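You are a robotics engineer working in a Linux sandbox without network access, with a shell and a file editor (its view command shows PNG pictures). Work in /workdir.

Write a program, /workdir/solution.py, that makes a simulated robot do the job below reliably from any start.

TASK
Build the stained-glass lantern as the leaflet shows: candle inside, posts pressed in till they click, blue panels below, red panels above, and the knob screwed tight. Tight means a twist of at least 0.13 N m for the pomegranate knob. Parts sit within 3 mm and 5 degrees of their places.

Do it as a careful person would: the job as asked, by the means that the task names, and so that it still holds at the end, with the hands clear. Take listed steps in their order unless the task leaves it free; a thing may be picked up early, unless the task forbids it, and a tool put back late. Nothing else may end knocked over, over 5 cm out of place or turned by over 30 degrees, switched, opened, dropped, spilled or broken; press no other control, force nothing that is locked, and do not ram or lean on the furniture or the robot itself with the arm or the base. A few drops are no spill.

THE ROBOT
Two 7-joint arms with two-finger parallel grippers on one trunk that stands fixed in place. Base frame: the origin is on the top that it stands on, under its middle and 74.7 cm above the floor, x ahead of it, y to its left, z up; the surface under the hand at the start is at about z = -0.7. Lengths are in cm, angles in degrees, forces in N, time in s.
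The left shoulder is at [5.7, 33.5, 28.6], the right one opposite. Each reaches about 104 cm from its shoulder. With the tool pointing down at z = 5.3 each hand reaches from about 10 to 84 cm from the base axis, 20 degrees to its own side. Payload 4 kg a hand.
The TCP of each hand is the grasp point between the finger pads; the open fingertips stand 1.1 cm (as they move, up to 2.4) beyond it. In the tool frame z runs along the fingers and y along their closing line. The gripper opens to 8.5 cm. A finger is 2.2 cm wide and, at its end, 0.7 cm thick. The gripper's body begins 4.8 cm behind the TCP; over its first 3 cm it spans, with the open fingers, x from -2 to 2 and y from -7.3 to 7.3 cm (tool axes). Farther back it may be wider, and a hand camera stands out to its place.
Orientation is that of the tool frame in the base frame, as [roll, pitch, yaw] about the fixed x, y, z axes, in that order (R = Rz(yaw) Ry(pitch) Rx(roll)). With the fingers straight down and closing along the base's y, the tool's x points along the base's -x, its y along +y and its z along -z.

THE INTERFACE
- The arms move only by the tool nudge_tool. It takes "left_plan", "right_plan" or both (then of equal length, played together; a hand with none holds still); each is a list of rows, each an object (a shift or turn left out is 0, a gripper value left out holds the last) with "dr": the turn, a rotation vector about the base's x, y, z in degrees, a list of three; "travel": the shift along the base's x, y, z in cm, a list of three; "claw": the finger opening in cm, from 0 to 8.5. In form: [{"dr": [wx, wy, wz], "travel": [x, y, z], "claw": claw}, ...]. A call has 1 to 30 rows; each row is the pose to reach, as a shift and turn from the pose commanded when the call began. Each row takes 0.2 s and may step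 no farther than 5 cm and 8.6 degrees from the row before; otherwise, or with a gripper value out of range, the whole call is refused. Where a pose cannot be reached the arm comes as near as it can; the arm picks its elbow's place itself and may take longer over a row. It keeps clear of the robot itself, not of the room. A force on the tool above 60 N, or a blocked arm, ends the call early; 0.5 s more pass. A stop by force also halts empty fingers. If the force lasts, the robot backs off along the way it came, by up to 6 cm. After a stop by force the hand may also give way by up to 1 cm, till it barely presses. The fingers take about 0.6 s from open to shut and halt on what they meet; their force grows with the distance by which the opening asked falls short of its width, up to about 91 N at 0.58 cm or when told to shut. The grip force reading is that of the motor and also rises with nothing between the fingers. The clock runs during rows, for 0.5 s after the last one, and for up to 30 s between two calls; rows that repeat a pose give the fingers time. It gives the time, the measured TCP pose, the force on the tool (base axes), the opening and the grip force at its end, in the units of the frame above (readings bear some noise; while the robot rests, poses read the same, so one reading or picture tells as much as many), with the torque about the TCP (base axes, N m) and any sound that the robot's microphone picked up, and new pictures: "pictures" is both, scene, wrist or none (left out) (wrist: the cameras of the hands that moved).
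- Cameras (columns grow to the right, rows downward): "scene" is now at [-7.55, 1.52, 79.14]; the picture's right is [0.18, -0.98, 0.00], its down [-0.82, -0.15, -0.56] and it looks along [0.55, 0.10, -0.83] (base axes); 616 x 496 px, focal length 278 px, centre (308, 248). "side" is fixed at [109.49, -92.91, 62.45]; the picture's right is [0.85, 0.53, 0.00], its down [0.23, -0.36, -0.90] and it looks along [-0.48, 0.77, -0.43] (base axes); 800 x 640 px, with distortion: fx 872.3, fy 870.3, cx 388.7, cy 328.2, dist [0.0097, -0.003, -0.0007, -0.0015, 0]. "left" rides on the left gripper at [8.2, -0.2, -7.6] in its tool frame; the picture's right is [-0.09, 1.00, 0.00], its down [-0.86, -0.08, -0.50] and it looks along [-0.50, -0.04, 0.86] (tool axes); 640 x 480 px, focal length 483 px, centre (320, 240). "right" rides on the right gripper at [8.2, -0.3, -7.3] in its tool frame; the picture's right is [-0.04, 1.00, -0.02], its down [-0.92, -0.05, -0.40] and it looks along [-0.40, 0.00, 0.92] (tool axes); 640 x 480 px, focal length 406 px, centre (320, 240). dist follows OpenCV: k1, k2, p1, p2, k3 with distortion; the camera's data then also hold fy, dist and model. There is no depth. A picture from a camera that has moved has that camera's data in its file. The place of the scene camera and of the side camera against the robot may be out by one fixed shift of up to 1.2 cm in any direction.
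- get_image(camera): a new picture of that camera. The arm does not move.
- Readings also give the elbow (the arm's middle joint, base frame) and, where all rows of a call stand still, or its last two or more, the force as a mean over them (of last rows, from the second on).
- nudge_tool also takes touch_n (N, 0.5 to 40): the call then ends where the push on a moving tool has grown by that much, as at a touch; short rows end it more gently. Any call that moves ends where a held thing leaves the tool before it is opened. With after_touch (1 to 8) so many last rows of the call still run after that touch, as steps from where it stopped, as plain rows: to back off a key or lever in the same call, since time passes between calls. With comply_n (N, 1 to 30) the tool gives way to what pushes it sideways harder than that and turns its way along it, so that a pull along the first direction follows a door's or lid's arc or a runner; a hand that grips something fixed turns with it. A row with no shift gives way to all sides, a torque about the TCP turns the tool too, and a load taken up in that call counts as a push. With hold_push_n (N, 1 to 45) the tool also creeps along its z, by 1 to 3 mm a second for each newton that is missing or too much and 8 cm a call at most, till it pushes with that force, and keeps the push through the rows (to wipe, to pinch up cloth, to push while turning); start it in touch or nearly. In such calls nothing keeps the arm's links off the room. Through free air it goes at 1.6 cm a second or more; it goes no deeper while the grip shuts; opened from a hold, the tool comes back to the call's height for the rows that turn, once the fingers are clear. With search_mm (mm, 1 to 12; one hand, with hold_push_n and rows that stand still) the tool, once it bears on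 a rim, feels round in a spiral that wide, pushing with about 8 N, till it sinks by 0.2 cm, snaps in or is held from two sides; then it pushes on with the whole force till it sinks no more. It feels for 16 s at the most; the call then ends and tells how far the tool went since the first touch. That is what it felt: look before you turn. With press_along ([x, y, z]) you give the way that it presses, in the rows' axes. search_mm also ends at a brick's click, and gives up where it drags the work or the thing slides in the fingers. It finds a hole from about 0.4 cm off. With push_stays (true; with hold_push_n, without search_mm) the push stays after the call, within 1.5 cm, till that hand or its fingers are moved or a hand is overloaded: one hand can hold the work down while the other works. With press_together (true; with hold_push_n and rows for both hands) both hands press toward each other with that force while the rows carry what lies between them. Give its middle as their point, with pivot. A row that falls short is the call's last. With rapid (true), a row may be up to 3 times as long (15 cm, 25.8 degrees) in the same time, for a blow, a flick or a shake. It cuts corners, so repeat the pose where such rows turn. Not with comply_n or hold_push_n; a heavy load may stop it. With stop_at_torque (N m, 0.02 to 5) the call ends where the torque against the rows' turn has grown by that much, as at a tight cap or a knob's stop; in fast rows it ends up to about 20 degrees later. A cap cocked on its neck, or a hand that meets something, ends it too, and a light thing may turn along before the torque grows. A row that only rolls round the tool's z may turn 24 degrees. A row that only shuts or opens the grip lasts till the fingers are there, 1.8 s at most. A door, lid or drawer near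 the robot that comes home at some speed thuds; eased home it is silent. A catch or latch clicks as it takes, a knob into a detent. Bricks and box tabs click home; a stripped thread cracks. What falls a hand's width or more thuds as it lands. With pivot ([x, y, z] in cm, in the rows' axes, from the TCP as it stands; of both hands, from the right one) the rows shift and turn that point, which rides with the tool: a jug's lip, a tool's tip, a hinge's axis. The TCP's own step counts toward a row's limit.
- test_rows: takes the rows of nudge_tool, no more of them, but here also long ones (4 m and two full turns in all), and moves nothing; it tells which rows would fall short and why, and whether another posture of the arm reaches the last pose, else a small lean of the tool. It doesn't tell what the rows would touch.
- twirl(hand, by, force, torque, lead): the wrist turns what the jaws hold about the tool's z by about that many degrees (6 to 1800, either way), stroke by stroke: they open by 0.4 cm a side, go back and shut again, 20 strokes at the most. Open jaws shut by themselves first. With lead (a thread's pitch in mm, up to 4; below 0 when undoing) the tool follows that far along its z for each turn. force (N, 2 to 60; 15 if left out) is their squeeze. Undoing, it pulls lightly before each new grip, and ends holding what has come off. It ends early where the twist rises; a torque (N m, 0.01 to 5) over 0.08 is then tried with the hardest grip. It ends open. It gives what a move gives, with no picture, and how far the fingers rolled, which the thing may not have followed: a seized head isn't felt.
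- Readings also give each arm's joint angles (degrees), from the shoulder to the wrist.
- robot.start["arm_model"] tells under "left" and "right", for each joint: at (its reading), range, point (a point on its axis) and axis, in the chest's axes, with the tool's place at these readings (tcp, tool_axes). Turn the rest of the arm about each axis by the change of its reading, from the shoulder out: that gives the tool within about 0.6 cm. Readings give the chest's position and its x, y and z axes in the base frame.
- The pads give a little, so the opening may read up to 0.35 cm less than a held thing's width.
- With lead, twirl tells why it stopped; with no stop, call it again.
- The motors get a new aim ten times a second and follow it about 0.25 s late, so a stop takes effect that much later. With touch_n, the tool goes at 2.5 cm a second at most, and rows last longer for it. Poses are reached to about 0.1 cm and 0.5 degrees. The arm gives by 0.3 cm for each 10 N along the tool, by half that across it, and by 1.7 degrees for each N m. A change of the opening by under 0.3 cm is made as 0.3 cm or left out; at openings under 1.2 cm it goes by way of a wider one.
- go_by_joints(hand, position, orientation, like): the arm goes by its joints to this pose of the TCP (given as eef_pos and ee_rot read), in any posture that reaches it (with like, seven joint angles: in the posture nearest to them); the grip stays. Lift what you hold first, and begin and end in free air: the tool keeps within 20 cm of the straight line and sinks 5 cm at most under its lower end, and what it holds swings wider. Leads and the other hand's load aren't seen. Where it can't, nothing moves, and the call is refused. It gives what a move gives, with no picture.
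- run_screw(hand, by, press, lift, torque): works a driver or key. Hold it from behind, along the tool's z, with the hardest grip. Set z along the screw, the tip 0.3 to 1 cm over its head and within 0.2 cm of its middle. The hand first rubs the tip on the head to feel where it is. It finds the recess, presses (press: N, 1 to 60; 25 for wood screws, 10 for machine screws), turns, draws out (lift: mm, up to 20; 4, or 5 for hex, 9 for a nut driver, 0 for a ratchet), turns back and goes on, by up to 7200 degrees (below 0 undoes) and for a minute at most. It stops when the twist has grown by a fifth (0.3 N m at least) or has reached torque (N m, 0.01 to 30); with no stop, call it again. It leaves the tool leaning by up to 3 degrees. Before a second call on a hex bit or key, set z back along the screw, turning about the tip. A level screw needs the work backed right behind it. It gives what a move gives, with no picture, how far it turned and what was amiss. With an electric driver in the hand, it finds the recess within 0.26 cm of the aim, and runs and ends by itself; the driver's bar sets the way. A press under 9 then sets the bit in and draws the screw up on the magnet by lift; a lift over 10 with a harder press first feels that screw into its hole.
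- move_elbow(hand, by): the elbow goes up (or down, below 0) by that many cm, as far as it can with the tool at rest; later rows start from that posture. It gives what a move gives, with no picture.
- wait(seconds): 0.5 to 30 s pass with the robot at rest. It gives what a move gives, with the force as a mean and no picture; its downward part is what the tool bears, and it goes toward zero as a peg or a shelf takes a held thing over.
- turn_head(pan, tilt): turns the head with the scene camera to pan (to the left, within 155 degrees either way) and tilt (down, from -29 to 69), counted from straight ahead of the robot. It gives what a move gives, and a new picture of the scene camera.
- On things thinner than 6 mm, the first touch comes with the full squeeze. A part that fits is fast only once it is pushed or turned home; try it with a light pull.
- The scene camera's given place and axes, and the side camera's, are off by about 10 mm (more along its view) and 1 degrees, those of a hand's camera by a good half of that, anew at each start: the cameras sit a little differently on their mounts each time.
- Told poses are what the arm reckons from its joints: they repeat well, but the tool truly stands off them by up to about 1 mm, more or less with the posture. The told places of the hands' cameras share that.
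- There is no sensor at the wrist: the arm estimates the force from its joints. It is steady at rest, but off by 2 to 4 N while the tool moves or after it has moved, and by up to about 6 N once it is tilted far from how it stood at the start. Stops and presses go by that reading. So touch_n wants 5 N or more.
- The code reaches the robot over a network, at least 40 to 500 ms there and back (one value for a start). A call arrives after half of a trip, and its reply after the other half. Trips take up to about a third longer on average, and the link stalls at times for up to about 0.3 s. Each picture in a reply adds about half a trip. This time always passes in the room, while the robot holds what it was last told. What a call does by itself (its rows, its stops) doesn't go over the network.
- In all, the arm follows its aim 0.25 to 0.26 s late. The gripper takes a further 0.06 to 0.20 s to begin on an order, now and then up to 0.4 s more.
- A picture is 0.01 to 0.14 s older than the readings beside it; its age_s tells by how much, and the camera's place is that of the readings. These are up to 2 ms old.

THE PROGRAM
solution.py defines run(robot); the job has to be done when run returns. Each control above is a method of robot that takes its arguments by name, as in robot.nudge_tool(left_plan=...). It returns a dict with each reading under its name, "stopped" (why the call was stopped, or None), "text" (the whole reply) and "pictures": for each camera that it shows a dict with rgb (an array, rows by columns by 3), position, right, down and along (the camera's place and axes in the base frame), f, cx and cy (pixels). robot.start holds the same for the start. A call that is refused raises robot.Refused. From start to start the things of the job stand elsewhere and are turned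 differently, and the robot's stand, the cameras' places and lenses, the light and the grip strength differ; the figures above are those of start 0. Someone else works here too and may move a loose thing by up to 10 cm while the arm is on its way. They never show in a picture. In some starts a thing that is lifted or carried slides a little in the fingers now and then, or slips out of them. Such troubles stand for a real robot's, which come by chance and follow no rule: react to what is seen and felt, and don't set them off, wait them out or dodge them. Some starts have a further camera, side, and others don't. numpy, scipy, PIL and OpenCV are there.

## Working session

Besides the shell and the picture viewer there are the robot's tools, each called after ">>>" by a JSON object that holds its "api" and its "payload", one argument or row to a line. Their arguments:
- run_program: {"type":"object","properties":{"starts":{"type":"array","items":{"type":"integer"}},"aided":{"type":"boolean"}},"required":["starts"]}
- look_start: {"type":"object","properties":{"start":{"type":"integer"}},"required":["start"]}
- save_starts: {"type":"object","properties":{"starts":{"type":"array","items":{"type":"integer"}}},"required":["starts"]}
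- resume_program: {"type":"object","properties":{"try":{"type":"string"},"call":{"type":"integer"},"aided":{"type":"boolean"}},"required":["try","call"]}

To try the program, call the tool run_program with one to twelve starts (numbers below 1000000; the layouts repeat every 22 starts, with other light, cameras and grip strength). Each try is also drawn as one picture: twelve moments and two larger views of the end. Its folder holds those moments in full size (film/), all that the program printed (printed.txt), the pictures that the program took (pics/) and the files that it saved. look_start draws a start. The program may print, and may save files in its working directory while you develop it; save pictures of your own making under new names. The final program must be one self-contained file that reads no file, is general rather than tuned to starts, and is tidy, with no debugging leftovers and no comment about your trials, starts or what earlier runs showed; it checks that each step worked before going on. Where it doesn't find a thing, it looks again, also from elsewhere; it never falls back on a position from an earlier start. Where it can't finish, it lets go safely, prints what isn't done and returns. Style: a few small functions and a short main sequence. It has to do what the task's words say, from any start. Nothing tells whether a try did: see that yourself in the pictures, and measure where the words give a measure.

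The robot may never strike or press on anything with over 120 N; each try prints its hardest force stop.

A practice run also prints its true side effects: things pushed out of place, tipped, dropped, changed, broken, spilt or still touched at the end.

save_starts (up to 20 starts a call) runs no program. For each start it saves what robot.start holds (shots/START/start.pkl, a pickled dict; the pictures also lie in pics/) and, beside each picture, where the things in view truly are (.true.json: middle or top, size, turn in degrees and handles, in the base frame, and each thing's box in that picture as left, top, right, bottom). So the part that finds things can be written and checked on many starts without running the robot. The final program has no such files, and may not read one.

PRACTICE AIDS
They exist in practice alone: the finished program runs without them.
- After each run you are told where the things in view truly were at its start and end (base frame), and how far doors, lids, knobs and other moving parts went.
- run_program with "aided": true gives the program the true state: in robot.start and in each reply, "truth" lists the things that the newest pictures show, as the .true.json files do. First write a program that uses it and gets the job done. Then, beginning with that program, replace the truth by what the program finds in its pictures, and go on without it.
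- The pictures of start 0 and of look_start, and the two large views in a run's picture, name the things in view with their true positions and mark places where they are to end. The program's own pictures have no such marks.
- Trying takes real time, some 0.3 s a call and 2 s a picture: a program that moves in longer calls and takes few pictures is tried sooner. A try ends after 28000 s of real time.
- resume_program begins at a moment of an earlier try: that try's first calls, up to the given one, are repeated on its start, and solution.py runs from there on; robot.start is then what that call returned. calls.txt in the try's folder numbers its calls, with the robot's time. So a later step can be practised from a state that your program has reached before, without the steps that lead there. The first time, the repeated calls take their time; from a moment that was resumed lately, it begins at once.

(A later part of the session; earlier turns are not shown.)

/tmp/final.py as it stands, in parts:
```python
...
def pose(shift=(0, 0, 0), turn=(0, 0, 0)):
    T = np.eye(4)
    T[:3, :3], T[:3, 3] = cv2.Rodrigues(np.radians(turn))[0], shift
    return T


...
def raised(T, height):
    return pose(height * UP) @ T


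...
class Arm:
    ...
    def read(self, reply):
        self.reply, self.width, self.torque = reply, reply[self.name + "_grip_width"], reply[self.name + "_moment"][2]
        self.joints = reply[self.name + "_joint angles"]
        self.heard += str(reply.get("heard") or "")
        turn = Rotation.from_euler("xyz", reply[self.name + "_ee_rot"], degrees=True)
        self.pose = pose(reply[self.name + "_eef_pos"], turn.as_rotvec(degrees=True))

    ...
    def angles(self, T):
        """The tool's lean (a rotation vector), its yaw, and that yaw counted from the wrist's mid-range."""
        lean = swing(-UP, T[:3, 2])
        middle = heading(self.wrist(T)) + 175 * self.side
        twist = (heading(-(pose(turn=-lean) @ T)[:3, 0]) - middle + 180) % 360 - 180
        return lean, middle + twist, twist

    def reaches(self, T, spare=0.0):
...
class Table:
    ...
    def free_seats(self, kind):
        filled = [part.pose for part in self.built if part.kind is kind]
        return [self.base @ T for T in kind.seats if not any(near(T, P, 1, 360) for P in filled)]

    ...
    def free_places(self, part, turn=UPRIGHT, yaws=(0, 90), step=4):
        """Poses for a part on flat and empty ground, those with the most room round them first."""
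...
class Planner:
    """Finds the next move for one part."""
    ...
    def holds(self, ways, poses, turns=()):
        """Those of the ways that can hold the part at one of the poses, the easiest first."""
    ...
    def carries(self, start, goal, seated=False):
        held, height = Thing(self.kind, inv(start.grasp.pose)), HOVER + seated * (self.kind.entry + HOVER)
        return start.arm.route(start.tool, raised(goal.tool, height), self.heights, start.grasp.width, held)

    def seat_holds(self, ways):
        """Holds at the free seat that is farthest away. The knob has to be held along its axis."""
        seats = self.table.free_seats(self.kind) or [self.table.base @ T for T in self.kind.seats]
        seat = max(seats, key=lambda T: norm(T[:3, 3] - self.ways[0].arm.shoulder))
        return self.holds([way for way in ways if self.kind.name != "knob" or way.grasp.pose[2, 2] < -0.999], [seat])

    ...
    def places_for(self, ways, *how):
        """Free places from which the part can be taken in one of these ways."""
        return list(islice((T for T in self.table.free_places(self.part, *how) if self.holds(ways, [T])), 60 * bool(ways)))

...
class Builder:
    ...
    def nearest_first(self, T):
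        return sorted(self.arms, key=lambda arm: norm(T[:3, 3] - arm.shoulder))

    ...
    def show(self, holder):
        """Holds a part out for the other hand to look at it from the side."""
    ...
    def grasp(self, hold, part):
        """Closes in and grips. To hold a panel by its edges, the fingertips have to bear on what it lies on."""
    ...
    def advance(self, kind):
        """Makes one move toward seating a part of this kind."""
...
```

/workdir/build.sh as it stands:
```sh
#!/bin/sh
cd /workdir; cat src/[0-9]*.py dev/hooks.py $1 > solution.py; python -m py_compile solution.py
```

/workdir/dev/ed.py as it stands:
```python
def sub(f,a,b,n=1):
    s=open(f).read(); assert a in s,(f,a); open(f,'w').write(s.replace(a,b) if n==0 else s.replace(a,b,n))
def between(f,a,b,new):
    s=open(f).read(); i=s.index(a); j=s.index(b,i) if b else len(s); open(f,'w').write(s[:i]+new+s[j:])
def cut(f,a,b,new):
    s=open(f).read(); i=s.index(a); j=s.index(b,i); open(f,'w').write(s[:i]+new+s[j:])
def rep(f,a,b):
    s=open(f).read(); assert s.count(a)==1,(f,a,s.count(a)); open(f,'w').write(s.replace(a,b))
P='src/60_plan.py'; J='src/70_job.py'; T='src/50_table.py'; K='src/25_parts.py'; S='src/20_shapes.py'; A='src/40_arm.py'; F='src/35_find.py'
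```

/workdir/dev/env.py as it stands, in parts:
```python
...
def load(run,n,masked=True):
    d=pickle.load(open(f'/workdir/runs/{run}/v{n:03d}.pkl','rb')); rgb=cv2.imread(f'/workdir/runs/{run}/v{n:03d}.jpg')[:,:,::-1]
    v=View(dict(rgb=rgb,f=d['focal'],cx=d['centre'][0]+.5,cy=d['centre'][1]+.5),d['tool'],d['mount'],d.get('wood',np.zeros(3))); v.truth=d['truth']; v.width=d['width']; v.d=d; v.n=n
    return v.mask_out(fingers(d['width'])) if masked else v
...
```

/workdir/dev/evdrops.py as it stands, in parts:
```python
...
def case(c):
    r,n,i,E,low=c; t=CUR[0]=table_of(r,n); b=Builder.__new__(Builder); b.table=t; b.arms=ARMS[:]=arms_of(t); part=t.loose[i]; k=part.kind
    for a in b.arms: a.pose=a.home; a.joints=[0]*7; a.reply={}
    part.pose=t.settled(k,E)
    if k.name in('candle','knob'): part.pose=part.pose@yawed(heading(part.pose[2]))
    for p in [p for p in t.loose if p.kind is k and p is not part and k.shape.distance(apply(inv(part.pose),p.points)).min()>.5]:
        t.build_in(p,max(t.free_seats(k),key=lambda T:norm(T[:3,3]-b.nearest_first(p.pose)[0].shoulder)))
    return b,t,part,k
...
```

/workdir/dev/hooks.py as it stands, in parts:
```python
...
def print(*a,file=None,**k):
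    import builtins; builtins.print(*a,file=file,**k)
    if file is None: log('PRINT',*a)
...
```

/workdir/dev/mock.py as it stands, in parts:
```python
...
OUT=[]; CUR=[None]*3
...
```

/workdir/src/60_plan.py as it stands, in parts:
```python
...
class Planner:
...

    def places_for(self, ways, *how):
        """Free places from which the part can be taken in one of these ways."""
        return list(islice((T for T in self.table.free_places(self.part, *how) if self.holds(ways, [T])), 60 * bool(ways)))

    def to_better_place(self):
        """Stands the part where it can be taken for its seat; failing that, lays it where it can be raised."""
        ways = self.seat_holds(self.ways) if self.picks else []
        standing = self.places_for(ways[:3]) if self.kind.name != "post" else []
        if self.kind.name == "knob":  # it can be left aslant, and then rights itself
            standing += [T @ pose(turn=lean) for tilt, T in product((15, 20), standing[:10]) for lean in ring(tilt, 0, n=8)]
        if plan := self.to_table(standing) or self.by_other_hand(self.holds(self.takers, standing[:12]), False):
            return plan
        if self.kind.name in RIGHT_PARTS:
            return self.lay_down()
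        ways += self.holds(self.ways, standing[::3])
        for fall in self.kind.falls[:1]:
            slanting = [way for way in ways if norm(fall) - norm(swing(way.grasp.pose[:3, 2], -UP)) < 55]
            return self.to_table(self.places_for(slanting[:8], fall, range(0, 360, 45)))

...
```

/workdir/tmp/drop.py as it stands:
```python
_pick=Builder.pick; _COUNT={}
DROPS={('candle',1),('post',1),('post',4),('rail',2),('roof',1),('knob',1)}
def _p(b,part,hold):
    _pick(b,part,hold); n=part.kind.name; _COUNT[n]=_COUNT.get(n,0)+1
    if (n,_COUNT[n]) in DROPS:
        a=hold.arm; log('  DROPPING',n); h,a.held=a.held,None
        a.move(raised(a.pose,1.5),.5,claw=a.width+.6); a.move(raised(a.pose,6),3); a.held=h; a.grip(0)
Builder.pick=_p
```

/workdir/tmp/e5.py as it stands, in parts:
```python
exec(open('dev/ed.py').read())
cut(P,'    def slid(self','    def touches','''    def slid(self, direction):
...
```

```bash
cd /workdir; cat /tmp/bash_jobs.1000/f047996eb786/rc 2>/dev/null; cat /tmp/bash_jobs.1000/f047996eb786/stdout | tail -30; wc -l /tmp/d0.txt /tmp/d1.txt; pgrep -af evdrops
```

```text
0
               ~~~~~~~~~~~~^^^^^^^^^^^^^^^^^^^^^^^^^^^^^^^^^^^^^^^^^^^^^^^^^^^^^^^^^^^^^^^^^^^^^
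  File "<string>", line 25, in seen_in_hand
StopIteration
      2 
     14 FAIL
      2 LOOP
    224 ok
0 14 FAIL post [47.44 28.71 2.08] yaw -7.1 tilt 94.9 | no post is found where a han 1s
0 36 FAIL candle [41.40 24.94 2.47] yaw 94.4 tilt 89.7 | no candle is found where a h 0s
0 41 FAIL rail [38.94 -5.74 5.73] yaw 80.8 tilt 89.6 | no rail is found where a han 0s
0 54 FAIL blue panel [49.37 -1.25 5.70] yaw -60.7 tilt 121.6 | no blue panel is found where 0s
0 55 FAIL rail [57.15 -12.12 8.30] yaw -112.6 tilt 45.0 | no rail is found where a han 1s
0 60 FAIL post [43.98 19.22 3.12] yaw -163.9 tilt 89.9 | no post is found where a han 0s
0 85 FAIL candle [43.18 9.54 0.90] yaw 43.0 tilt 90.0 | no candle is found where a h 0s
0 95 FAIL post [52.92 0.90 3.36] yaw -14.9 tilt 102.1 | no post is found where a han 0s
1 18 LOOP post [50.90 9.05 2.60] yaw -86.7 tilt 90.0 | relay(l post [51.  9.]->[42. relay(l post [42. 36.]->[42. relay(l post [42. 36.]->[42. relay(l post [42. 36.]->[42. relay(l post [42. 36.]->[42. relay(l post [42. 36
1 41 FAIL red panel [55.16 -30.37 1.14] yaw 86.1 tilt 74.8 | SLIDE(r red panel [ 55. -30. rH[-3.2  1.5  0. ]>[0.6 0.   no red panel is found where  17s
1 43 FAIL post [44.90 14.53 2.69] yaw -149.2 tilt 93.5 | relay(l frame [57. 13.]->[58 no post is found where a han 2s
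1 46 FAIL rail [47.76 5.31 7.66] yaw -55.5 tilt 51.9 | no rail is found where a han 1s
1 59 LOOP post [56.90 10.81 3.54] yaw -131.1 tilt 97.6 | relay(l post [57. 11.]->[42. relay(l post [42. 36.]->[42. relay(l post [42. 36.]->[42. relay(l post [42. 36.]->[42. relay(l post [42. 36.]->[42. relay(l post [42. 
1 67 FAIL post [58.07 -10.78 3.36] yaw -30.0 tilt 90.0 | no post is found where a han 1s
1 94 FAIL candle [40.42 27.13 1.76] yaw -153.9 tilt 68.9 | no candle is found where a h 0s
1 106 FAIL post [53.44 29.27 2.49] yaw 83.4 tilt 96.9 | no post is found where a han 1s
  121 /tmp/d0.txt
  121 /tmp/d1.txt
  242 total
```

```bash
cd /workdir && export OMP_NUM_THREADS=1 OPENBLAS_NUM_THREADS=1 && cat > /tmp/t.py <<'EOF'
import sys; sys.argv=['x']
exec(open('dev/evdrops.py').read())
C=pickle.load(open('tmp/drops1.pkl','rb'))
b,t,part,k=case(C[18])
for i in range(3):
    parts=[p for p in t.loose if p.kind is k]
    pl=Planner(b.nearest_first(parts[0].pose),t,parts[0])
    f=lambda L:sorted({(h.arm.name[0],int(round(np.degrees(np.arctan2(h.grasp.pose[0,2],-h.grasp.pose[2,2]))))) for h in L})
    print(len(parts),show(parts[0].pose),'picks',f(pl.picks),'seat',f(pl.seat_holds(pl.ways)),'both',f(pl.seat_holds(pl.picks)))
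    b.advance(k); print(OUT[-1])
print(show(t.base),[show(s) for s in t.free_seats(k)])
EOF
python /tmp/t.py
```

```text
{}
1 [50.90 9.05 2.60] yaw -86.7 tilt 90.0 picks [('l', -90)] seat [('l', -50), ('l', -40), ('l', -30), ('l', -20), ('l', -10), ('l', 0), ('l', 10), ('l', 20), ('l', 30), ('l', 40), ('l', 50), ('r', -50), ('r', -40), ('r', -30), ('r', -20), ('r', -10), ('r', 0), ('r', 10), ('r', 20), ('r', 30), ('r', 40), ('r', 50)] both []
relay(l post [51.  9.]->[42. 36.])
1 [42.00 36.00 0.57] yaw 180.0 tilt 90.0 picks [('l', -90), ('l', -60), ('l', -50), ('l', 90)] seat [('l', -50), ('l', -40), ('l', -30), ('l', -20), ('l', -10), ('l', 0), ('l', 10), ('l', 20), ('l', 30), ('l', 40), ('l', 50), ('r', -50), ('r', -40), ('r', -30), ('r', -20), ('r', -10), ('r', 0), ('r', 10), ('r', 20), ('r', 30), ('r', 40), ('r', 50)] both [('l', -50)]
relay(l post [42. 36.]->[42. 36.])
1 [42.00 36.00 0.57] yaw 180.0 tilt 90.0 picks [('l', -90), ('l', -60), ('l', -50), ('l', 90)] seat [('l', -50), ('l', -40), ('l', -30), ('l', -20), ('l', -10), ('l', 0), ('l', 10), ('l', 20), ('l', 30), ('l', 40), ('l', 50), ('r', -50), ('r', -40), ('r', -30), ('r', -20), ('r', -10), ('r', 0), ('r', 10), ('r', 20), ('r', 30), ('r', 40), ('r', 50)] both [('l', -50)]
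relay(l post [42. 36.]->[42. 36.])
[55.91 -13.23 -0.43] yaw 82.5 tilt 0.0 ['[51.44 -7.40 1.21] yaw 82.5 tilt 0.0']
```

```bash
cd /workdir && export OMP_NUM_THREADS=1 OPENBLAS_NUM_THREADS=1 && cat > /tmp/t.py <<'EOF'
import sys; sys.argv=['x']
exec(open('dev/evdrops.py').read())
C=pickle.load(open('tmp/drops1.pkl','rb'))
for j in (18,59):
    b,t,part,k=case(C[j]); b.advance(k)
    parts=[p for p in t.loose if p.kind is k]
    pl=Planner(b.nearest_first(parts[0].pose),t,parts[0])
    f=lambda L:sorted({(h.arm.name[0],int(round(np.degrees(np.arctan2(h.grasp.pose[0,2],-h.grasp.pose[2,2]))))) for h in L})
    W=[w for w in pl.seat_holds(pl.ways) if w.grasp.pose[2,2]>-.8]
    print([(f([w]),round(w.cost,1)) for w in W[:8]],f([w for w in W if pl.carries(w,w,True)]), f(pl.seat_holds(pl.picks)))
    for g in pl.seat_holds(pl.picks)[:1]:
        s=next(p for p in pl.picks if p.grasp is g.grasp and p.arm is g.arm); a=g.arm
        print(show(s.tool),a.angles(s.tool),show(g.tool),a.angles(g.tool),[a.reaches(raised(s.tool,h),-.3) for h in range(0,40,5)],[a.reaches(raised(g.tool,h),-.3) for h in range(0,30,5)])
EOF
python /tmp/t.py
```

```text
{}
[([('l', -40)], np.float64(3.6)), ([('l', -40)], np.float64(3.9)), ([('l', -40)], np.float64(3.9)), ([('l', -50)], np.float64(4.5)), ([('l', 40)], np.float64(4.5)), ([('l', -40)], np.float64(4.6)), ([('l', -50)], np.float64(4.8)), ([('l', -50)], np.float64(4.8))] [('l', -50), ('l', -40), ('l', 40), ('l', 50), ('r', -50), ('r', -40), ('r', 40), ('r', 50)] [('l', -50)]
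[53.15 47.15 2.31] yaw 45.0 tilt 140.0 (array([-28.284,  28.284,   0.   ]), np.float64(225.0), np.float64(25.607575140683423)) [49.71 -7.18 16.97] yaw -7.5 tilt 130.0 (array([ -6.487, -49.577,   0.   ]), np.float64(172.54522317212863), np.float64(59.474869377140294)) [np.True_, np.True_, np.True_, np.True_, np.False_, np.False_, False, False] [np.True_, np.True_, np.True_, np.True_, np.True_, np.True_]
[([('l', -40)], np.float64(3.6)), ([('l', -40)], np.float64(3.9)), ([('l', -40)], np.float64(3.9)), ([('l', -50)], np.float64(4.5)), ([('l', 40)], np.float64(4.5)), ([('l', -40)], np.float64(4.6)), ([('l', -50)], np.float64(4.8)), ([('l', -50)], np.float64(4.8))] [('l', -50), ('l', -40), ('l', 40), ('l', 50), ('r', -50), ('r', -40), ('r', 40), ('r', 50)] [('l', -50)]
[53.15 47.15 2.31] yaw 45.0 tilt 140.0 (array([-28.284,  28.284,   0.   ]), np.float64(225.0), np.float64(25.607575140683423)) [49.71 -7.18 16.97] yaw -7.5 tilt 130.0 (array([ -6.487, -49.577,   0.   ]), np.float64(172.54522317212863), np.float64(59.474869377140294)) [np.True_, np.True_, np.True_, np.True_, np.False_, np.False_, False, False] [np.True_, np.True_, np.True_, np.True_, np.True_, np.True_]
```

```bash
cd /workdir && export OMP_NUM_THREADS=1 OPENBLAS_NUM_THREADS=1 && cat > /tmp/e.py <<'EOF'
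exec(open('dev/ed.py').read())
cut(P,'    def places_for(self','    def to_better_place','''    def places_for(self, goals, *how):
        """Free places from which the part can be taken to one of these goals."""
        places = (T for T in self.table.free_places(self.part, *how)
                  if any(self.carries(start, goal, True) for goal in goals for start in self.holds([goal], [T])))
        return list(islice(places, 60 * bool(goals)))

''')
EOF
python /tmp/e.py; (python dev/evdrops.py 1 18 59 > /tmp/d1.txt & timeout 570 python dev/mock.py 24 27 32 39 43 > /tmp/a.txt; wait); cut -c1-250 /tmp/d1.txt /tmp/a.txt; ./build.sh
```

```text
{}
1 18 ok post [50.90 9.05 2.60] yaw -86.7 tilt 90.0 | relay(l post [51.  9.]->[34. l50 13s
1 59 ok post [56.90 10.81 3.54] yaw -131.1 tilt 97.6 | relay(l post [57. 11.]->[34. l50 13s
24 U l10 l10 l l l r r r r r20 r10 r10 l r r r r l l relay(l knob [32. 38.]->[38. 24.]) r 54s
27 U l10 l10 l10 l10 l r r r r r10 r20 !UNREACH[56.12 -1.94 23.86] yaw -3.8 tilt 160.0 r10 relay(r rail [ 23. -35.]->[ 38. -12.]) r r r r r l10 l10 relay(l knob [42. 39.]->[38. 24.]) r 55s
32 U l l l l l r r r r r10 r10 r relay(r rail [ 54. -15.]->[ 38. -24.]) r10 r r r r l l l 47s
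39 U l10 l l l l r r r r r l r10 HAND(r rail [ 49. -43.]->[ 46. -28.]) r r r r r l l relay(l knob [35. 31.]->[38. 24.]) r 57s
43 U l l10 l l l r r r r r10 r10 r20 relay(r rail [ 20. -41.]->[38.  8.]) l r r r r l l10 r 47s
{'rail': 11.2}
```

>>> {"api": "run_program", "payload": {
  "starts": [112,113,114,117,119,121],
  "aided": true
}}

```text
start 112: the program ran to its end; ended at 3578 s after 1633 calls; force stops 0; side effects: none; picture: runs/037_start112/film.png
truly, at the start (base frame, cm): lantern base middle [53.4, 2.0, 1.4], turned -73.0 degrees; lantern candle middle [35.1, 21.0, 3.2], turned 172.0 degrees; blue lattice panel middle [57.1, -32.3, 4.0], turned -87.0 degrees; red lattice panel middle [56.9, -18.4, 4.0], turned 79.0 degrees; cross rail middle [40.3, -38.3, 1.3], turned 104.0 degrees; blue lattice panel middle [65.6, -29.7, 4.0], turned 83.0 degrees; red lattice panel middle [61.9, -18.0, 4.0], turned -106.0 degrees; cross rail middle [40.2, -33.2, 1.3], turned 118.0 degrees; blue lattice panel middle [46.7, -18.1, 4.0], turned -86.0 degrees; red lattice panel middle [50.9, -18.3, 4.0], turned 96.0 degrees; cross rail middle [34.6, -21.5, 0.9], turned 48.0 degrees; blue lattice panel middle [54.5, -29.9, 4.0], turned 88.0 degrees; red lattice panel middle [46.2, -29.2, 4.0], turned -95.0 degrees; cross rail middle [22.8, -32.4, 0.5], turned 175.0 degrees; top frame middle [56.0, 24.6, 1.3], turned -164.0 degrees; lantern roof middle [55.9, 39.7, 3.8], turned 79.0 degrees
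truly, at the end (base frame, cm): lantern base middle [53.6, 2.0, 1.4], turned -73.0 degrees; lantern candle middle [53.6, 2.0, 3.7], turned 161.0 degrees; blue lattice panel middle [55.1, -2.7, 6.1], turned -162.0 degrees; red lattice panel middle [55.4, -18.2, 1.9], turned 90.0 degrees; cross rail middle [55.1, -2.7, 10.0], turned -163.0 degrees; blue lattice panel middle [48.9, 0.5, 6.1], turned 107.0 degrees; red lattice panel middle [59.9, -17.3, 2.1], turned -97.0 degrees; cross rail middle [50.6, 22.5, 2.5], turned -50.0 degrees; blue lattice panel middle [52.2, 6.7, 6.1], turned -163.0 degrees; red lattice panel middle [48.5, -19.0, 2.1], turned 95.0 degrees; cross rail middle [52.2, 6.7, 10.0], turned -163.0 degrees; blue lattice panel middle [58.3, 3.4, 6.1], turned 107.0 degrees; red lattice panel middle [44.0, -27.9, 0.9], turned -83.0 degrees; cross rail middle [58.3, 3.4, 10.0], turned -73.0 degrees; top frame middle [56.0, 24.6, 1.3], turned -164.0 degrees; lantern roof middle [55.9, 39.7, 3.8], turned 79.0 degrees
Looking again: a part slipped from the right hand
Looking again: the hand met something on its way to the rail
Looking again: the rail is not where it was
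Looking again: the left arm could not get to [38. -5.  5.]
Looking again: the rail sits askew in the hand
Looking again: the rail sits askew in the hand
Looking again: the rail sits askew in the hand
Looking again: the rail sits askew in the hand
Looking again: the rail sits askew in the hand
Looking again: the hand missed the rail
Looking again: the rail sits askew in the hand
Looking again: the rail sits askew in the hand
Looking again: the rail sits askew in the hand
Looking again: the rail sits askew in the hand
Looking again: the rail sits askew in the hand
Looking again: a part slipped from the left hand
Not done: rail, red panel, frame, roof, knob
calls 1629 wall 4544

start 113: the program ran to its end; ended at 1672 s after 610 calls; force stops 0; side effects: none; picture: runs/037_start113/film.png
truly, at the start (base frame, cm): lantern base middle [47.7, -7.0, 1.4], turned 89.0 degrees; lantern candle middle [29.0, 29.7, 2.5], turned 176.0 degrees; blue lattice panel middle [42.2, -38.8, 4.2], turned -94.0 degrees; red lattice panel middle [60.6, -40.4, 4.2], turned -91.0 degrees; cross rail middle [38.7, -27.4, 1.3], turned -138.0 degrees; blue lattice panel middle [53.7, -28.0, 4.2], turned -88.0 degrees; red lattice panel middle [48.2, -25.7, 4.2], turned -104.0 degrees; cross rail middle [31.9, -31.0, 1.2], turned 147.0 degrees; blue lattice panel middle [53.2, -40.7, 4.2], turned -79.0 degrees; red lattice panel middle [48.2, -40.6, 4.2], turned 89.0 degrees; cross rail middle [30.0, -42.3, 0.6], turned 71.0 degrees; blue lattice panel middle [44.5, -26.6, 4.2], turned -91.0 degrees; red lattice panel middle [62.2, -25.1, 4.2], turned -93.0 degrees; cross rail middle [37.9, -44.4, 1.3], turned 146.0 degrees; top frame middle [59.6, 16.7, 1.4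], turned -81.0 degrees; lantern roof middle [61.1, 33.8, 3.9], turned 136.0 degrees
truly, at the end (base frame, cm): lantern base middle [47.8, -7.0, 1.4], turned 80.0 degrees; lantern candle middle [47.8, -7.0, 3.9], turned 115.0 degrees; blue lattice panel middle [48.7, -2.0, 6.4], turned 170.0 degrees; red lattice panel middle [48.6, -2.0, 14.4], turned -10.0 degrees; cross rail middle [48.6, -1.9, 10.4], turned 170.0 degrees; blue lattice panel middle [46.9, -12.0, 6.4], turned 170.0 degrees; red lattice panel middle [42.7, -6.2, 14.4], turned -100.0 degrees; cross rail middle [46.9, -12.1, 10.4], turned 170.0 degrees; blue lattice panel middle [52.8, -7.8, 6.4], turned 80.0 degrees; red lattice panel middle [46.9, -12.1, 14.4], turned 170.0 degrees; cross rail middle [42.7, -6.2, 10.4], turned 80.0 degrees; blue lattice panel middle [42.7, -6.1, 6.4], turned -100.0 degrees; red lattice panel middle [52.9, -7.9, 14.4], turned -100.0 degrees; cross rail middle [52.8, -7.9, 10.4], turned -100.0 degrees; top frame middle [47.8, -7.0, 18.6], turned -101.0 degrees; lantern roof middle [47.8, -7.1, 21.6], turned 79.0 degrees
The lantern is built.
calls 610 wall 2103

start 114: the program ran to its end; ended at 2899 s after 1283 calls; force stops 0; side effects: none; picture: runs/037_start114/film.png
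truly, at the start (base frame, cm): lantern base middle [53.7, -14.6, 0.8], turned 47.0 degrees; lantern candle middle [40.7, 18.6, 2.5], turned 139.0 degrees; blue lattice panel middle [46.3, -46.8, 3.4], turned 74.0 degrees; red lattice panel middle [54.5, -49.2, 3.4], turned -99.0 degrees; cross rail middle [18.9, -38.1, -0.1], turned -142.0 degrees; blue lattice panel middle [53.0, -35.7, 3.4], turned -97.0 degrees; red lattice panel middle [49.7, -46.7, 3.4], turned -121.0 degrees; cross rail middle [19.2, -51.7, -0.1], turned -73.0 degrees; blue lattice panel middle [49.7, -34.7, 3.4], turned -106.0 degrees; red lattice panel middle [58.0, -36.9, 3.4], turned 73.0 degrees; cross rail middle [38.8, -32.5, 0.7], turned 92.0 degrees; blue lattice panel middle [44.7, -33.3, 3.4], turned -106.0 degrees; red lattice panel middle [42.6, -45.3, 3.4], turned -104.0 degrees; cross rail middle [35.0, -55.5, -0.1], turned -14.0 degrees; top frame middle [59.9, 10.1, 0.7], turned 77.0 degrees; lantern roof middle [58.8, 27.1, 3.1], turned 50.0 degrees
truly, at the end (base frame, cm): lantern base middle [53.9, -14.6, 0.8], turned 47.0 degrees; lantern candle middle [54.0, -14.6, 3.1], turned 31.0 degrees; blue lattice panel middle [50.4, -11.3, 5.4], turned 47.0 degrees; red lattice panel middle [47.9, -21.5, 1.0], turned 137.0 degrees; cross rail middle [50.7, -18.1, 9.2], turned 137.0 degrees; blue lattice panel middle [50.6, -18.1, 5.4], turned 137.0 degrees; red lattice panel middle [57.5, -17.9, 13.0], turned -133.0 degrees; cross rail middle [50.5, -11.3, 9.2], turned 47.0 degrees; blue lattice panel middle [57.5, -17.9, 5.4], turned -133.0 degrees; red lattice panel middle [57.2, -11.1, 13.0], turned -43.0 degrees; cross rail middle [57.3, -11.2, 9.2], turned -43.0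 degrees; blue lattice panel middle [57.2, -11.1, 5.4], turned 137.0 degrees; red lattice panel middle [50.5, -11.4, 13.0], turned -133.0 degrees; cross rail middle [57.5, -17.9, 9.2], turned 47.0 degrees; top frame middle [59.9, 10.1, 0.7], turned 77.0 degrees; lantern roof middle [58.8, 27.1, 3.1], turned 50.0 degrees
Looking again: a part slipped from the right hand
Looking again: a part slipped from the right hand
Looking again: no red panel is found where a hand can take it
Looking again: the left arm could not get to [13.  6. 29.]
Looking again: the left arm could not get to [13.  6. 29.]
Looking again: the left arm could not get to [13.  6. 29.]
Looking again: the left arm could not get to [13.  6. 29.]
Looking again: the left arm could not get to [13.  6. 29.]
Looking again: the left arm could not get to [13.  6. 29.]
Looking again: the left arm could not get to [13.  6. 29.]
Looking again: the left arm could not get to [13.  6. 29.]
Looking again: the left arm could not get to [13.  6. 29.]
Looking again: the left arm could not get to [13.  6. 29.]
Looking again: the left arm could not get to [13.  6. 29.]
Looking again: the left arm could not get to [13.  6. 29.]
Looking again: the left arm could not get to [13.  6. 29.]
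Not done: red panel, frame, roof, knob
calls 1283 wall 3109

start 117: the program ran to its end; ended at 1243 s after 559 calls; force stops 0; side effects: none; picture: runs/037_start117/film.png
truly, at the start (base frame, cm): lantern base middle [45.4, 3.5, 0.9], turned 64.0 degrees; lantern candle middle [34.5, 45.7, 2.7], turned 33.0 degrees; blue lattice panel middle [58.0, -15.6, 3.5], turned -83.0 degrees; red lattice panel middle [49.2, -16.1, 3.5], turned -82.0 degrees; cross rail middle [34.1, -15.1, 0.1], turned -102.0 degrees; blue lattice panel middle [53.1, -17.5, 3.5], turned -88.0 degrees; red lattice panel middle [66.0, -14.3, 3.5], turned 100.0 degrees; cross rail middle [34.2, -31.4, 0.1], turned 69.0 degrees; blue lattice panel middle [59.2, -27.3, 3.5], turned 88.0 degrees; red lattice panel middle [56.0, -28.0, 3.5], turned -82.0 degrees; cross rail middle [41.1, -15.5, 0.8], turned -77.0 degrees; blue lattice panel middle [66.3, -26.6, 3.5], turned -83.0 degrees; red lattice panel middle [48.9, -29.6, 3.5], turned -75.0 degrees; cross rail middle [42.2, -27.7, 0.8], turned -89.0 degrees; top frame middle [58.7, 29.3, 0.8], turned -19.0 degrees; lantern roof middle [58.9, 46.2, 3.3], turned -80.0 degrees
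truly, at the end (base frame, cm): lantern base middle [45.3, 3.2, 0.9], turned 50.0 degrees; lantern candle middle [45.3, 3.2, 3.2], turned -114.0 degrees; blue lattice panel middle [49.1, 0.2, 5.5], turned -129.0 degrees; red lattice panel middle [41.6, 6.3, 13.2], turned -130.0 degrees; cross rail middle [42.3, -0.5, 9.4], turned 141.0 degrees; blue lattice panel middle [41.6, 6.3, 5.5], turned -129.0 degrees; red lattice panel middle [49.1, 0.2, 13.2], turned 51.0 degrees; cross rail middle [41.6, 6.3, 9.4], turned 50.0 degrees; blue lattice panel middle [42.3, -0.5, 5.5], turned -39.0 degrees; red lattice panel middle [42.3, -0.5, 13.2], turned 140.0 degrees; cross rail middle [48.4, 7.0, 9.4], turned 140.0 degrees; blue lattice panel middle [48.4, 7.0, 5.5], turned 141.0 degrees; red lattice panel middle [48.4, 7.0, 13.2], turned -39.0 degrees; cross rail middle [49.1, 0.2, 9.4], turned -130.0 degrees; top frame middle [45.3, 3.2, 17.1], turned -40.0 degrees; lantern roof middle [45.3, 3.2, 20.0], turned -131.0 degrees
The lantern is built.
calls 559 wall 1685

start 119: the program ran to its end; ended at 1793 s after 709 calls; force stops 0; side effects: none; picture: runs/037_start119/film.png
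truly, at the start (base frame, cm): lantern base middle [61.9, 1.4, 0.6], turned -6.0 degrees; lantern candle middle [38.6, 19.9, 2.5], turned -85.0 degrees; blue lattice panel middle [61.5, -31.9, 3.3], turned -91.0 degrees; red lattice panel middle [65.5, -30.3, 3.3], turned -92.0 degrees; cross rail middle [36.4, -31.9, -0.3], turned 93.0 degrees; blue lattice panel middle [48.5, -17.8, 3.3], turned 76.0 degrees; red lattice panel middle [67.1, -18.7, 3.3], turned -91.0 degrees; cross rail middle [41.9, -30.1, 0.5], turned 128.0 degrees; blue lattice panel middle [56.1, -31.8, 3.3], turned 89.0 degrees; red lattice panel middle [54.7, -18.5, 3.3], turned 88.0 degrees; cross rail middle [37.7, -20.9, 0.3], turned 132.0 degrees; blue lattice panel middle [48.5, -32.4, 3.3], turned 96.0 degrees; red lattice panel middle [61.7, -18.6, 3.3], turned -91.0 degrees; cross rail middle [38.4, -40.2, -0.3], turned -7.0 degrees; top frame middle [60.5, 22.2, 0.6], turned 97.0 degrees; lantern roof middle [65.5, 35.9, 3.1], turned 99.0 degrees
truly, at the end (base frame, cm): lantern base middle [43.9, 2.0, 0.6], turned -17.0 degrees; lantern candle middle [44.0, 2.0, 3.1], turned -83.0 degrees; blue lattice panel middle [42.4, -2.9, 5.5], turned 163.0 degrees; red lattice panel middle [48.8, 0.5, 13.4], turned -107.0 degrees; cross rail middle [39.1, 3.4, 9.5], turned -107.0 degrees; blue lattice panel middle [45.4, 6.8, 5.5], turned -18.0 degrees; red lattice panel middle [45.4, 6.8, 13.4], turned 163.0 degrees; cross rail middle [45.4, 6.8, 9.5], turned 163.0 degrees; blue lattice panel middle [39.1, 3.4, 5.5], turned 72.0 degrees; red lattice panel middle [39.2, 3.5, 13.4], turned 73.0 degrees; cross rail middle [48.8, 0.5, 9.5], turned 73.0 degrees; blue lattice panel middle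 [48.7, 0.4, 5.5], turned 73.0 degrees; red lattice panel middle [42.5, -2.8, 13.4], turned 163.0 degrees; cross rail middle [42.5, -2.9, 9.5], turned -17.0 degrees; top frame middle [43.9, 2.0, 17.6], turned 72.0 degrees; lantern roof middle [43.9, 2.0, 20.6], turned 72.0 degrees
Looking again: a part slipped from the right hand
The lantern is built.
calls 709 wall 2354

start 121: the program ran to its end; ended at 1662 s after 612 calls; force stops 0; side effects: none; picture: runs/037_start121/film.png
truly, at the start (base frame, cm): lantern base middle [55.9, -13.3, 1.1], turned -7.0 degrees; lantern candle middle [42.9, 16.8, 3.0], turned 34.0 degrees; blue lattice panel middle [42.0, -43.2, 3.9], turned -100.0 degrees; red lattice panel middle [56.7, -32.4, 3.9], turned 81.0 degrees; cross rail middle [41.1, -32.0, 1.0], turned 93.0 degrees; blue lattice panel middle [58.4, -46.1, 3.9], turned 80.0 degrees; red lattice panel middle [53.0, -45.1, 3.9], turned -100.0 degrees; cross rail middle [24.2, -38.0, 0.2], turned 107.0 degrees; blue lattice panel middle [48.5, -30.4, 3.9], turned -96.0 degrees; red lattice panel middle [60.9, -32.8, 3.9], turned 79.0 degrees; cross rail middle [29.7, -51.0, 0.2], turned 174.0 degrees; blue lattice panel middle [47.5, -44.1, 3.9], turned -100.0 degrees; red lattice panel middle [44.4, -29.8, 3.9], turned 80.0 degrees; cross rail middle [39.3, -41.6, 1.0], turned 86.0 degrees; top frame middle [59.9, 8.7, 1.0], turned 153.0 degrees; lantern roof middle [61.6, 28.7, 3.6], turned 72.0 degrees
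truly, at the end (base frame, cm): lantern base middle [56.0, -13.3, 1.1], turned -8.0 degrees; lantern candle middle [56.0, -13.3, 3.6], turned 8.0 degrees; blue lattice panel middle [55.4, -18.4, 6.1], turned 173.0 degrees; red lattice panel middle [55.4, -18.4, 14.2], turned -7.0 degrees; cross rail middle [50.9, -12.6, 10.1], turned -98.0 degrees; blue lattice panel middle [61.1, -13.9, 6.1], turned 82.0 degrees; red lattice panel middle [56.7, -8.1, 14.2], turned 172.0 degrees; cross rail middle [56.7, -8.1, 10.1], turned 172.0 degrees; blue lattice panel middle [50.9, -12.6, 6.1], turned -97.0 degrees; red lattice panel middle [61.1, -13.9, 14.2], turned 82.0 degrees; cross rail middle [61.1, -14.0, 10.1], turned -97.0 degrees; blue lattice panel middle [56.7, -8.1, 6.1], turned 172.0 degrees; red lattice panel middle [50.8, -12.6, 14.2], turned 82.0 degrees; cross rail middle [55.3, -18.4, 10.1], turned -8.0 degrees; top frame middle [56.0, -13.3, 18.4], turned 172.0 degrees; lantern roof middle [56.0, -13.3, 21.5], turned -9.0 degrees
The lantern is built.
calls 612 wall 2131
```

```bash
cd /workdir; grep -E "plan |TROUBLE in adv|review|seen in" runs/037_start112/log.txt | sed -E 's/review \[[0-9, ]+\]/review/' | awk '$1>280' | cut -c1-330 | head -60
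```

```text
288  854   review missing {} base [53.69 1.95 -0.05] y17.3 t0.0 [('blue panel', '[62.69 -29.62 1.89] y88.6 t72.0')]
292  878   plan right blue panel SEAT grasp [0.00 0.00 3.97] y180.0 t0.0 open 2.5 from [46.83 -18.11 3.98] y-86.3 t0.0 to [52.23 6.66 6.07] y-162.7 t0.0
316  940   plan right blue panel SEAT grasp [0.00 0.00 3.97] y180.0 t0.0 open 2.5 from [57.24 -32.37 3.98] y-87.3 t0.0 to [55.04 -2.80 6.07] y-162.8 t0.0
340 1002   plan right blue panel SLIDE grasp [-0.00 3.04 0.49] y-90.0 t75.0 open 1.0 from [62.55 -29.56 1.98] y88.4 t70.1 to [63.63 -32.36 1.89] y88.4 t90.0
349 1028   plan right blue panel SEAT HANDOVER grasp [-3.21 1.52 0.00] y180.0 t90.0 open 7.4 from [63.52 -32.35 2.15] y-91.1 t90.0 to [48.89 0.47 6.07] y107.3 t0.0
361 1072    seen in hand 0.79 blue panel d[-0.12 -0.04  0.  ] r[0.5 0.4 0.1]
390 1151   plan right rail SEAT grasp [0.16 0.00 2.10] y180.0 t20.0 open 3.1 from [22.89 -32.44 0.52] y175.4 t0.0 to [58.38 3.37 9.95] y-72.8 t0.0
414 1211   plan right rail RELAY grasp [2.68 0.00 2.09] y180.0 t10.0 open 3.1 from [40.56 -33.43 1.24] y119.4 t0.0 to [38.00 -4.00 0.52] y-90.0 t0.0
418 1220   TROUBLE in advance the hand met something on its way to the rail
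461 1373   review missing {'red panel': 4} base [53.69 1.94 -0.05] y17.2 t0.0 []
498 1576   review missing {} base [53.68 1.91 -0.05] y17.2 t0.0 [('red panel', '[43.71 -27.61 0.91] y95.4 t90.0'), ('red panel', '[59.85 -17.33 2.20] y82.5 t85.8'), ('red panel', '[23.08 -17.53 0.40] y92.5 t87.3'), ('red panel', '[55.39 -18.15 1.99] y88.5 t70.2')]
511 1622   plan right rail SLIDE grasp [-0.00 -0.49 3.37] y-90.0 t15.0 open 1.0 from [40.53 -33.43 1.24] y119.5 t0.0 to [51.56 -42.06 0.95] y120.1 t5.6
520 1655   TROUBLE in advance the rail is not where it was
564 1800   review missing {'rail': 2} base [53.70 1.95 -0.05] y17.3 t0.0 []
595 1962   review missing {} base [53.68 1.90 -0.05] y17.3 t0.0 [('rail', '[41.36 -39.00 1.24] y109.0 t0.0'), ('rail', '[42.19 -35.84 1.24] y117.6 t90.0')]
599 1996   plan left rail SEAT grasp [0.00 0.00 2.03] y180.0 t0.0 open 3.1 from [34.90 -21.92 0.90] y41.8 t7.2 to [52.21 6.61 9.95] y-162.7 t0.0
619 2049    seen in hand 0.75 rail d[-0.03  0.12 -0.04] r[-0.4 -0.1 -0.2]
636 2090    seen in hand 0.76 rail d[-0.01  0.05  0.01] r[-0.3 -0.1 -0.1]
657 2146   plan right rail RELAY grasp [-3.65 0.00 2.10] y180.0 t20.0 open 3.1 from [41.31 -38.99 1.24] y109.0 t0.0 to [38.00 -4.00 0.52] y-90.0 t0.0
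671 2178   plan right rail SEAT grasp [0.00 0.00 2.03] y180.0 t0.0 open 3.1 from [38.08 -4.08 0.52] y-90.3 t0.0 to [55.10 -2.78 9.95] y-163.1 t0.0
694 2236   plan right rail SEAT HANDOVER grasp [-3.13 2.09 0.00] y-170.0 t90.0 open 3.1 from [42.14 -35.78 1.24] y117.5 t90.0 to [48.96 0.48 9.95] y107.3 t0.0
706 2274    seen in hand 0.81 rail d[-0.14  0.06 -0.06] r[ 0.8 -0.1 -0.2]
734 2351    seen in hand 0.75 rail d[-0.18  0.09 -0.02] r[-0.5  0.1 -0.6]
744 2385   TROUBLE in advance the left arm could not get to [38. -5.  5.]
793 2549   review missing {'rail': 1} base [53.72 1.86 -0.05] y17.0 t0.0 []
824 2726   review missing {} base [53.72 1.91 -0.05] y17.2 t0.0 [('rail', '[46.83 50.39 0.52] y169.7 t0.0')]
828 2750   plan left rail SEAT grasp [0.00 0.00 2.03] y180.0 t0.0 open 3.1 from [46.81 50.31 0.52] y169.6 t0.0 to [49.01 0.45 9.95] y107.2 t0.0
845 2788    seen in hand 0.75 rail d[-0.02  0.09 -0.  ] r[-0.2 -0.  -0.3]
851 2809   TROUBLE in advance the rail sits askew in the hand
895 2875   review missing {} base [53.71 1.86 -0.05] y17.0 t0.0 []
899 2884   plan left rail SEAT grasp [0.00 0.00 2.03] y180.0 t0.0 open 3.1 from [46.78 50.33 0.52] y168.9 t0.0 to [49.00 0.41 9.95] y107.0 t0.0
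916 2926    seen in hand 0.74 rail d[-0.04  0.15  0.  ] r[-0.3  0.  -0.5]
922 2948   TROUBLE in advance the rail sits askew in the hand
966 3023   review missing {} base [53.72 1.85 -0.05] y17.1 t0.0 []
970 3033   plan left rail SEAT grasp [0.00 0.00 2.03] y180.0 t0.0 open 3.1 from [46.82 50.40 0.52] y168.4 t0.0 to [49.00 0.40 9.95] y107.1 t0.0
987 3074    seen in hand 0.74 rail d[ 0.01  0.06 -0.02] r[-0.3  0.1 -0.3]
993 3098   TROUBLE in advance the rail sits askew in the hand
1037 3167   review missing {} base [53.72 1.86 -0.05] y16.9 t0.0 []
1041 3176   plan left rail SEAT grasp [0.00 0.00 2.03] y180.0 t0.0 open 3.1 from [46.79 50.49 0.52] y168.3 t0.0 to [49.00 0.43 9.95] y106.9 t0.0
1058 3222    seen in hand 0.75 rail d[ 0.01  0.15 -0.04] r[-0.1  0.1 -0.3]
1064 3246   TROUBLE in advance the rail sits askew in the hand
1107 3312   review missing {} base [53.76 1.98 -0.05] y17.2 t0.0 []
1111 3321   plan left rail SEAT grasp [0.00 0.00 2.03] y180.0 t0.0 open 3.1 from [46.80 50.48 0.52] y168.0 t0.0 to [49.05 0.52 9.95] y107.2 t0.0
1128 3366    seen in hand 0.77 rail d[ 0.02 -0.02 -0.25] r[-0.1  0.  -0.1]
1134 3388   TROUBLE in advance the rail sits askew in the hand
1178 3460   review missing {} base [53.70 1.89 -0.05] y17.1 t0.0 []
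1182 3469   plan left rail SEAT grasp [0.00 0.00 2.03] y180.0 t0.0 open 3.1 from [46.80 50.57 0.52] y167.7 t0.0 to [48.98 0.44 9.95] y107.1 t0.0
1187 3477   TROUBLE in advance the hand missed the rail
1231 3602   review missing {'rail': 1} base [53.71 1.87 -0.05] y17.0 t0.0 []
1262 3742   review missing {} base [53.74 1.93 -0.05] y17.2 t0.0 [('rail', '[52.94 54.00 0.52] y163.3 t0.0')]
1266 3792   plan left rail SEAT grasp [0.00 0.00 2.03] y180.0 t0.0 open 3.1 from [52.76 53.97 0.52] y163.3 t0.0 to [49.02 0.47 9.95] y107.2 t0.0
1283 3832    seen in hand 0.74 rail d[-0.01  0.07 -0.02] r[-0.3  0.2 -0.5]
1289 3854   TROUBLE in advance the rail sits askew in the hand
1333 3923   review missing {} base [53.71 1.86 -0.05] y17.1 t0.0 []
1337 3933   plan left rail SEAT grasp [0.00 0.00 2.03] y180.0 t0.0 open 3.1 from [52.81 54.03 0.52] y163.0 t0.0 to [49.00 0.41 9.95] y107.1 t0.0
1354 3978    seen in hand 0.75 rail d[ 0.04 -0.02 -0.22] r[-0.3  0.1 -0.3]
1360 4002   TROUBLE in advance the rail sits askew in the hand
1404 4076   review missing {} base [53.73 1.85 -0.05] y17.0 t0.0 []
1408 4086   plan left rail SEAT grasp [0.00 0.00 2.03] y180.0 t0.0 open 3.1 from [52.90 54.12 0.52] y162.5 t0.0 to [49.01 0.41 9.95] y107.0 t0.0
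1425 4130    seen in hand 0.74 rail d[ 0.08  0.07 -0.04] r[-0.3 -0.1 -0.2]
```

```bash
cd /workdir && grep -E "plan |TROUBLE in adv|review|seen in" runs/037_start114/log.txt | sed -E 's/review \[[0-9, ]+\]/review/' | awk '$1>380' | cut -c1-300 | head -30
```

```text
388 1326   plan right blue panel SEAT grasp [0.00 0.00 3.93] y180.0 t0.0 open 2.5 from [53.05 -35.66 3.35] y-96.9 t0.0 to [50.71 -18.16 5.40] y137.0 t0.0
412 1387   plan right rail SEAT grasp [0.83 0.00 2.10] y180.0 t20.0 open 3.1 from [38.85 -32.37 0.67] y-88.1 t0.0 to [57.29 -11.06 9.20] y137.0 t0.0
435 1451   plan right rail SEAT grasp [0.46 0.00 2.09] y180.0 t10.0 open 3.1 from [35.08 -55.49 -0.04] y166.2 t0.0 to [57.49 -17.90 9.20] y-133.0 t0.0
457 1504   plan right rail SEAT grasp [0.83 0.00 2.10] y180.0 t20.0 open 3.1 from [19.22 -51.76 -0.04] y107.4 t0.0 to [50.47 -11.34 9.20] y-133.0 t0.0
479 1557   plan right rail RELAY grasp [-1.72 0.00 2.05] y180.0 t30.0 open 3.1 from [18.92 -38.08 -0.04] y-142.2 t0.0 to [38.00 -32.00 0.67] y180.0 t0.0
492 1586   plan right rail SEAT grasp [0.46 0.00 2.09] y180.0 t10.0 open 3.1 from [38.03 -31.98 0.67] y179.9 t0.0 to [50.69 -18.17 9.20] y137.0 t0.0
514 1639   plan right red panel SEAT grasp [0.00 0.00 3.93] y180.0 t0.0 open 2.5 from [58.11 -36.89 3.35] y-106.8 t0.0 to [57.30 -11.08 12.98] y137.0 t0.0
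537 1698   plan right red panel SEAT grasp [0.00 0.00 3.93] y180.0 t0.0 open 2.5 from [49.80 -46.73 3.35] y-121.3 t0.0 to [57.52 -17.89 12.98] y-133.0 t0.0
559 1751   plan right red panel SEAT grasp [0.00 0.00 3.93] y180.0 t0.0 open 2.5 from [42.71 -45.28 3.35] y-103.5 t0.0 to [50.46 -11.31 12.98] y-133.0 t0.0
582 1807   plan right red panel SEAT grasp [0.00 0.00 3.93] y180.0 t0.0 open 2.5 from [54.56 -49.28 3.35] y81.5 t0.0 to [50.73 -18.14 12.98] y137.0 t0.0
590 1822   TROUBLE in advance a part slipped from the right hand
633 1968   review missing {} base [54.05 -14.55 -0.59] y47.1 t0.0 [('red panel', '[23.83 10.26 4.31] y83.7 t0.0')]
633 1969   TROUBLE in advance no red panel is found where a hand can take it
```

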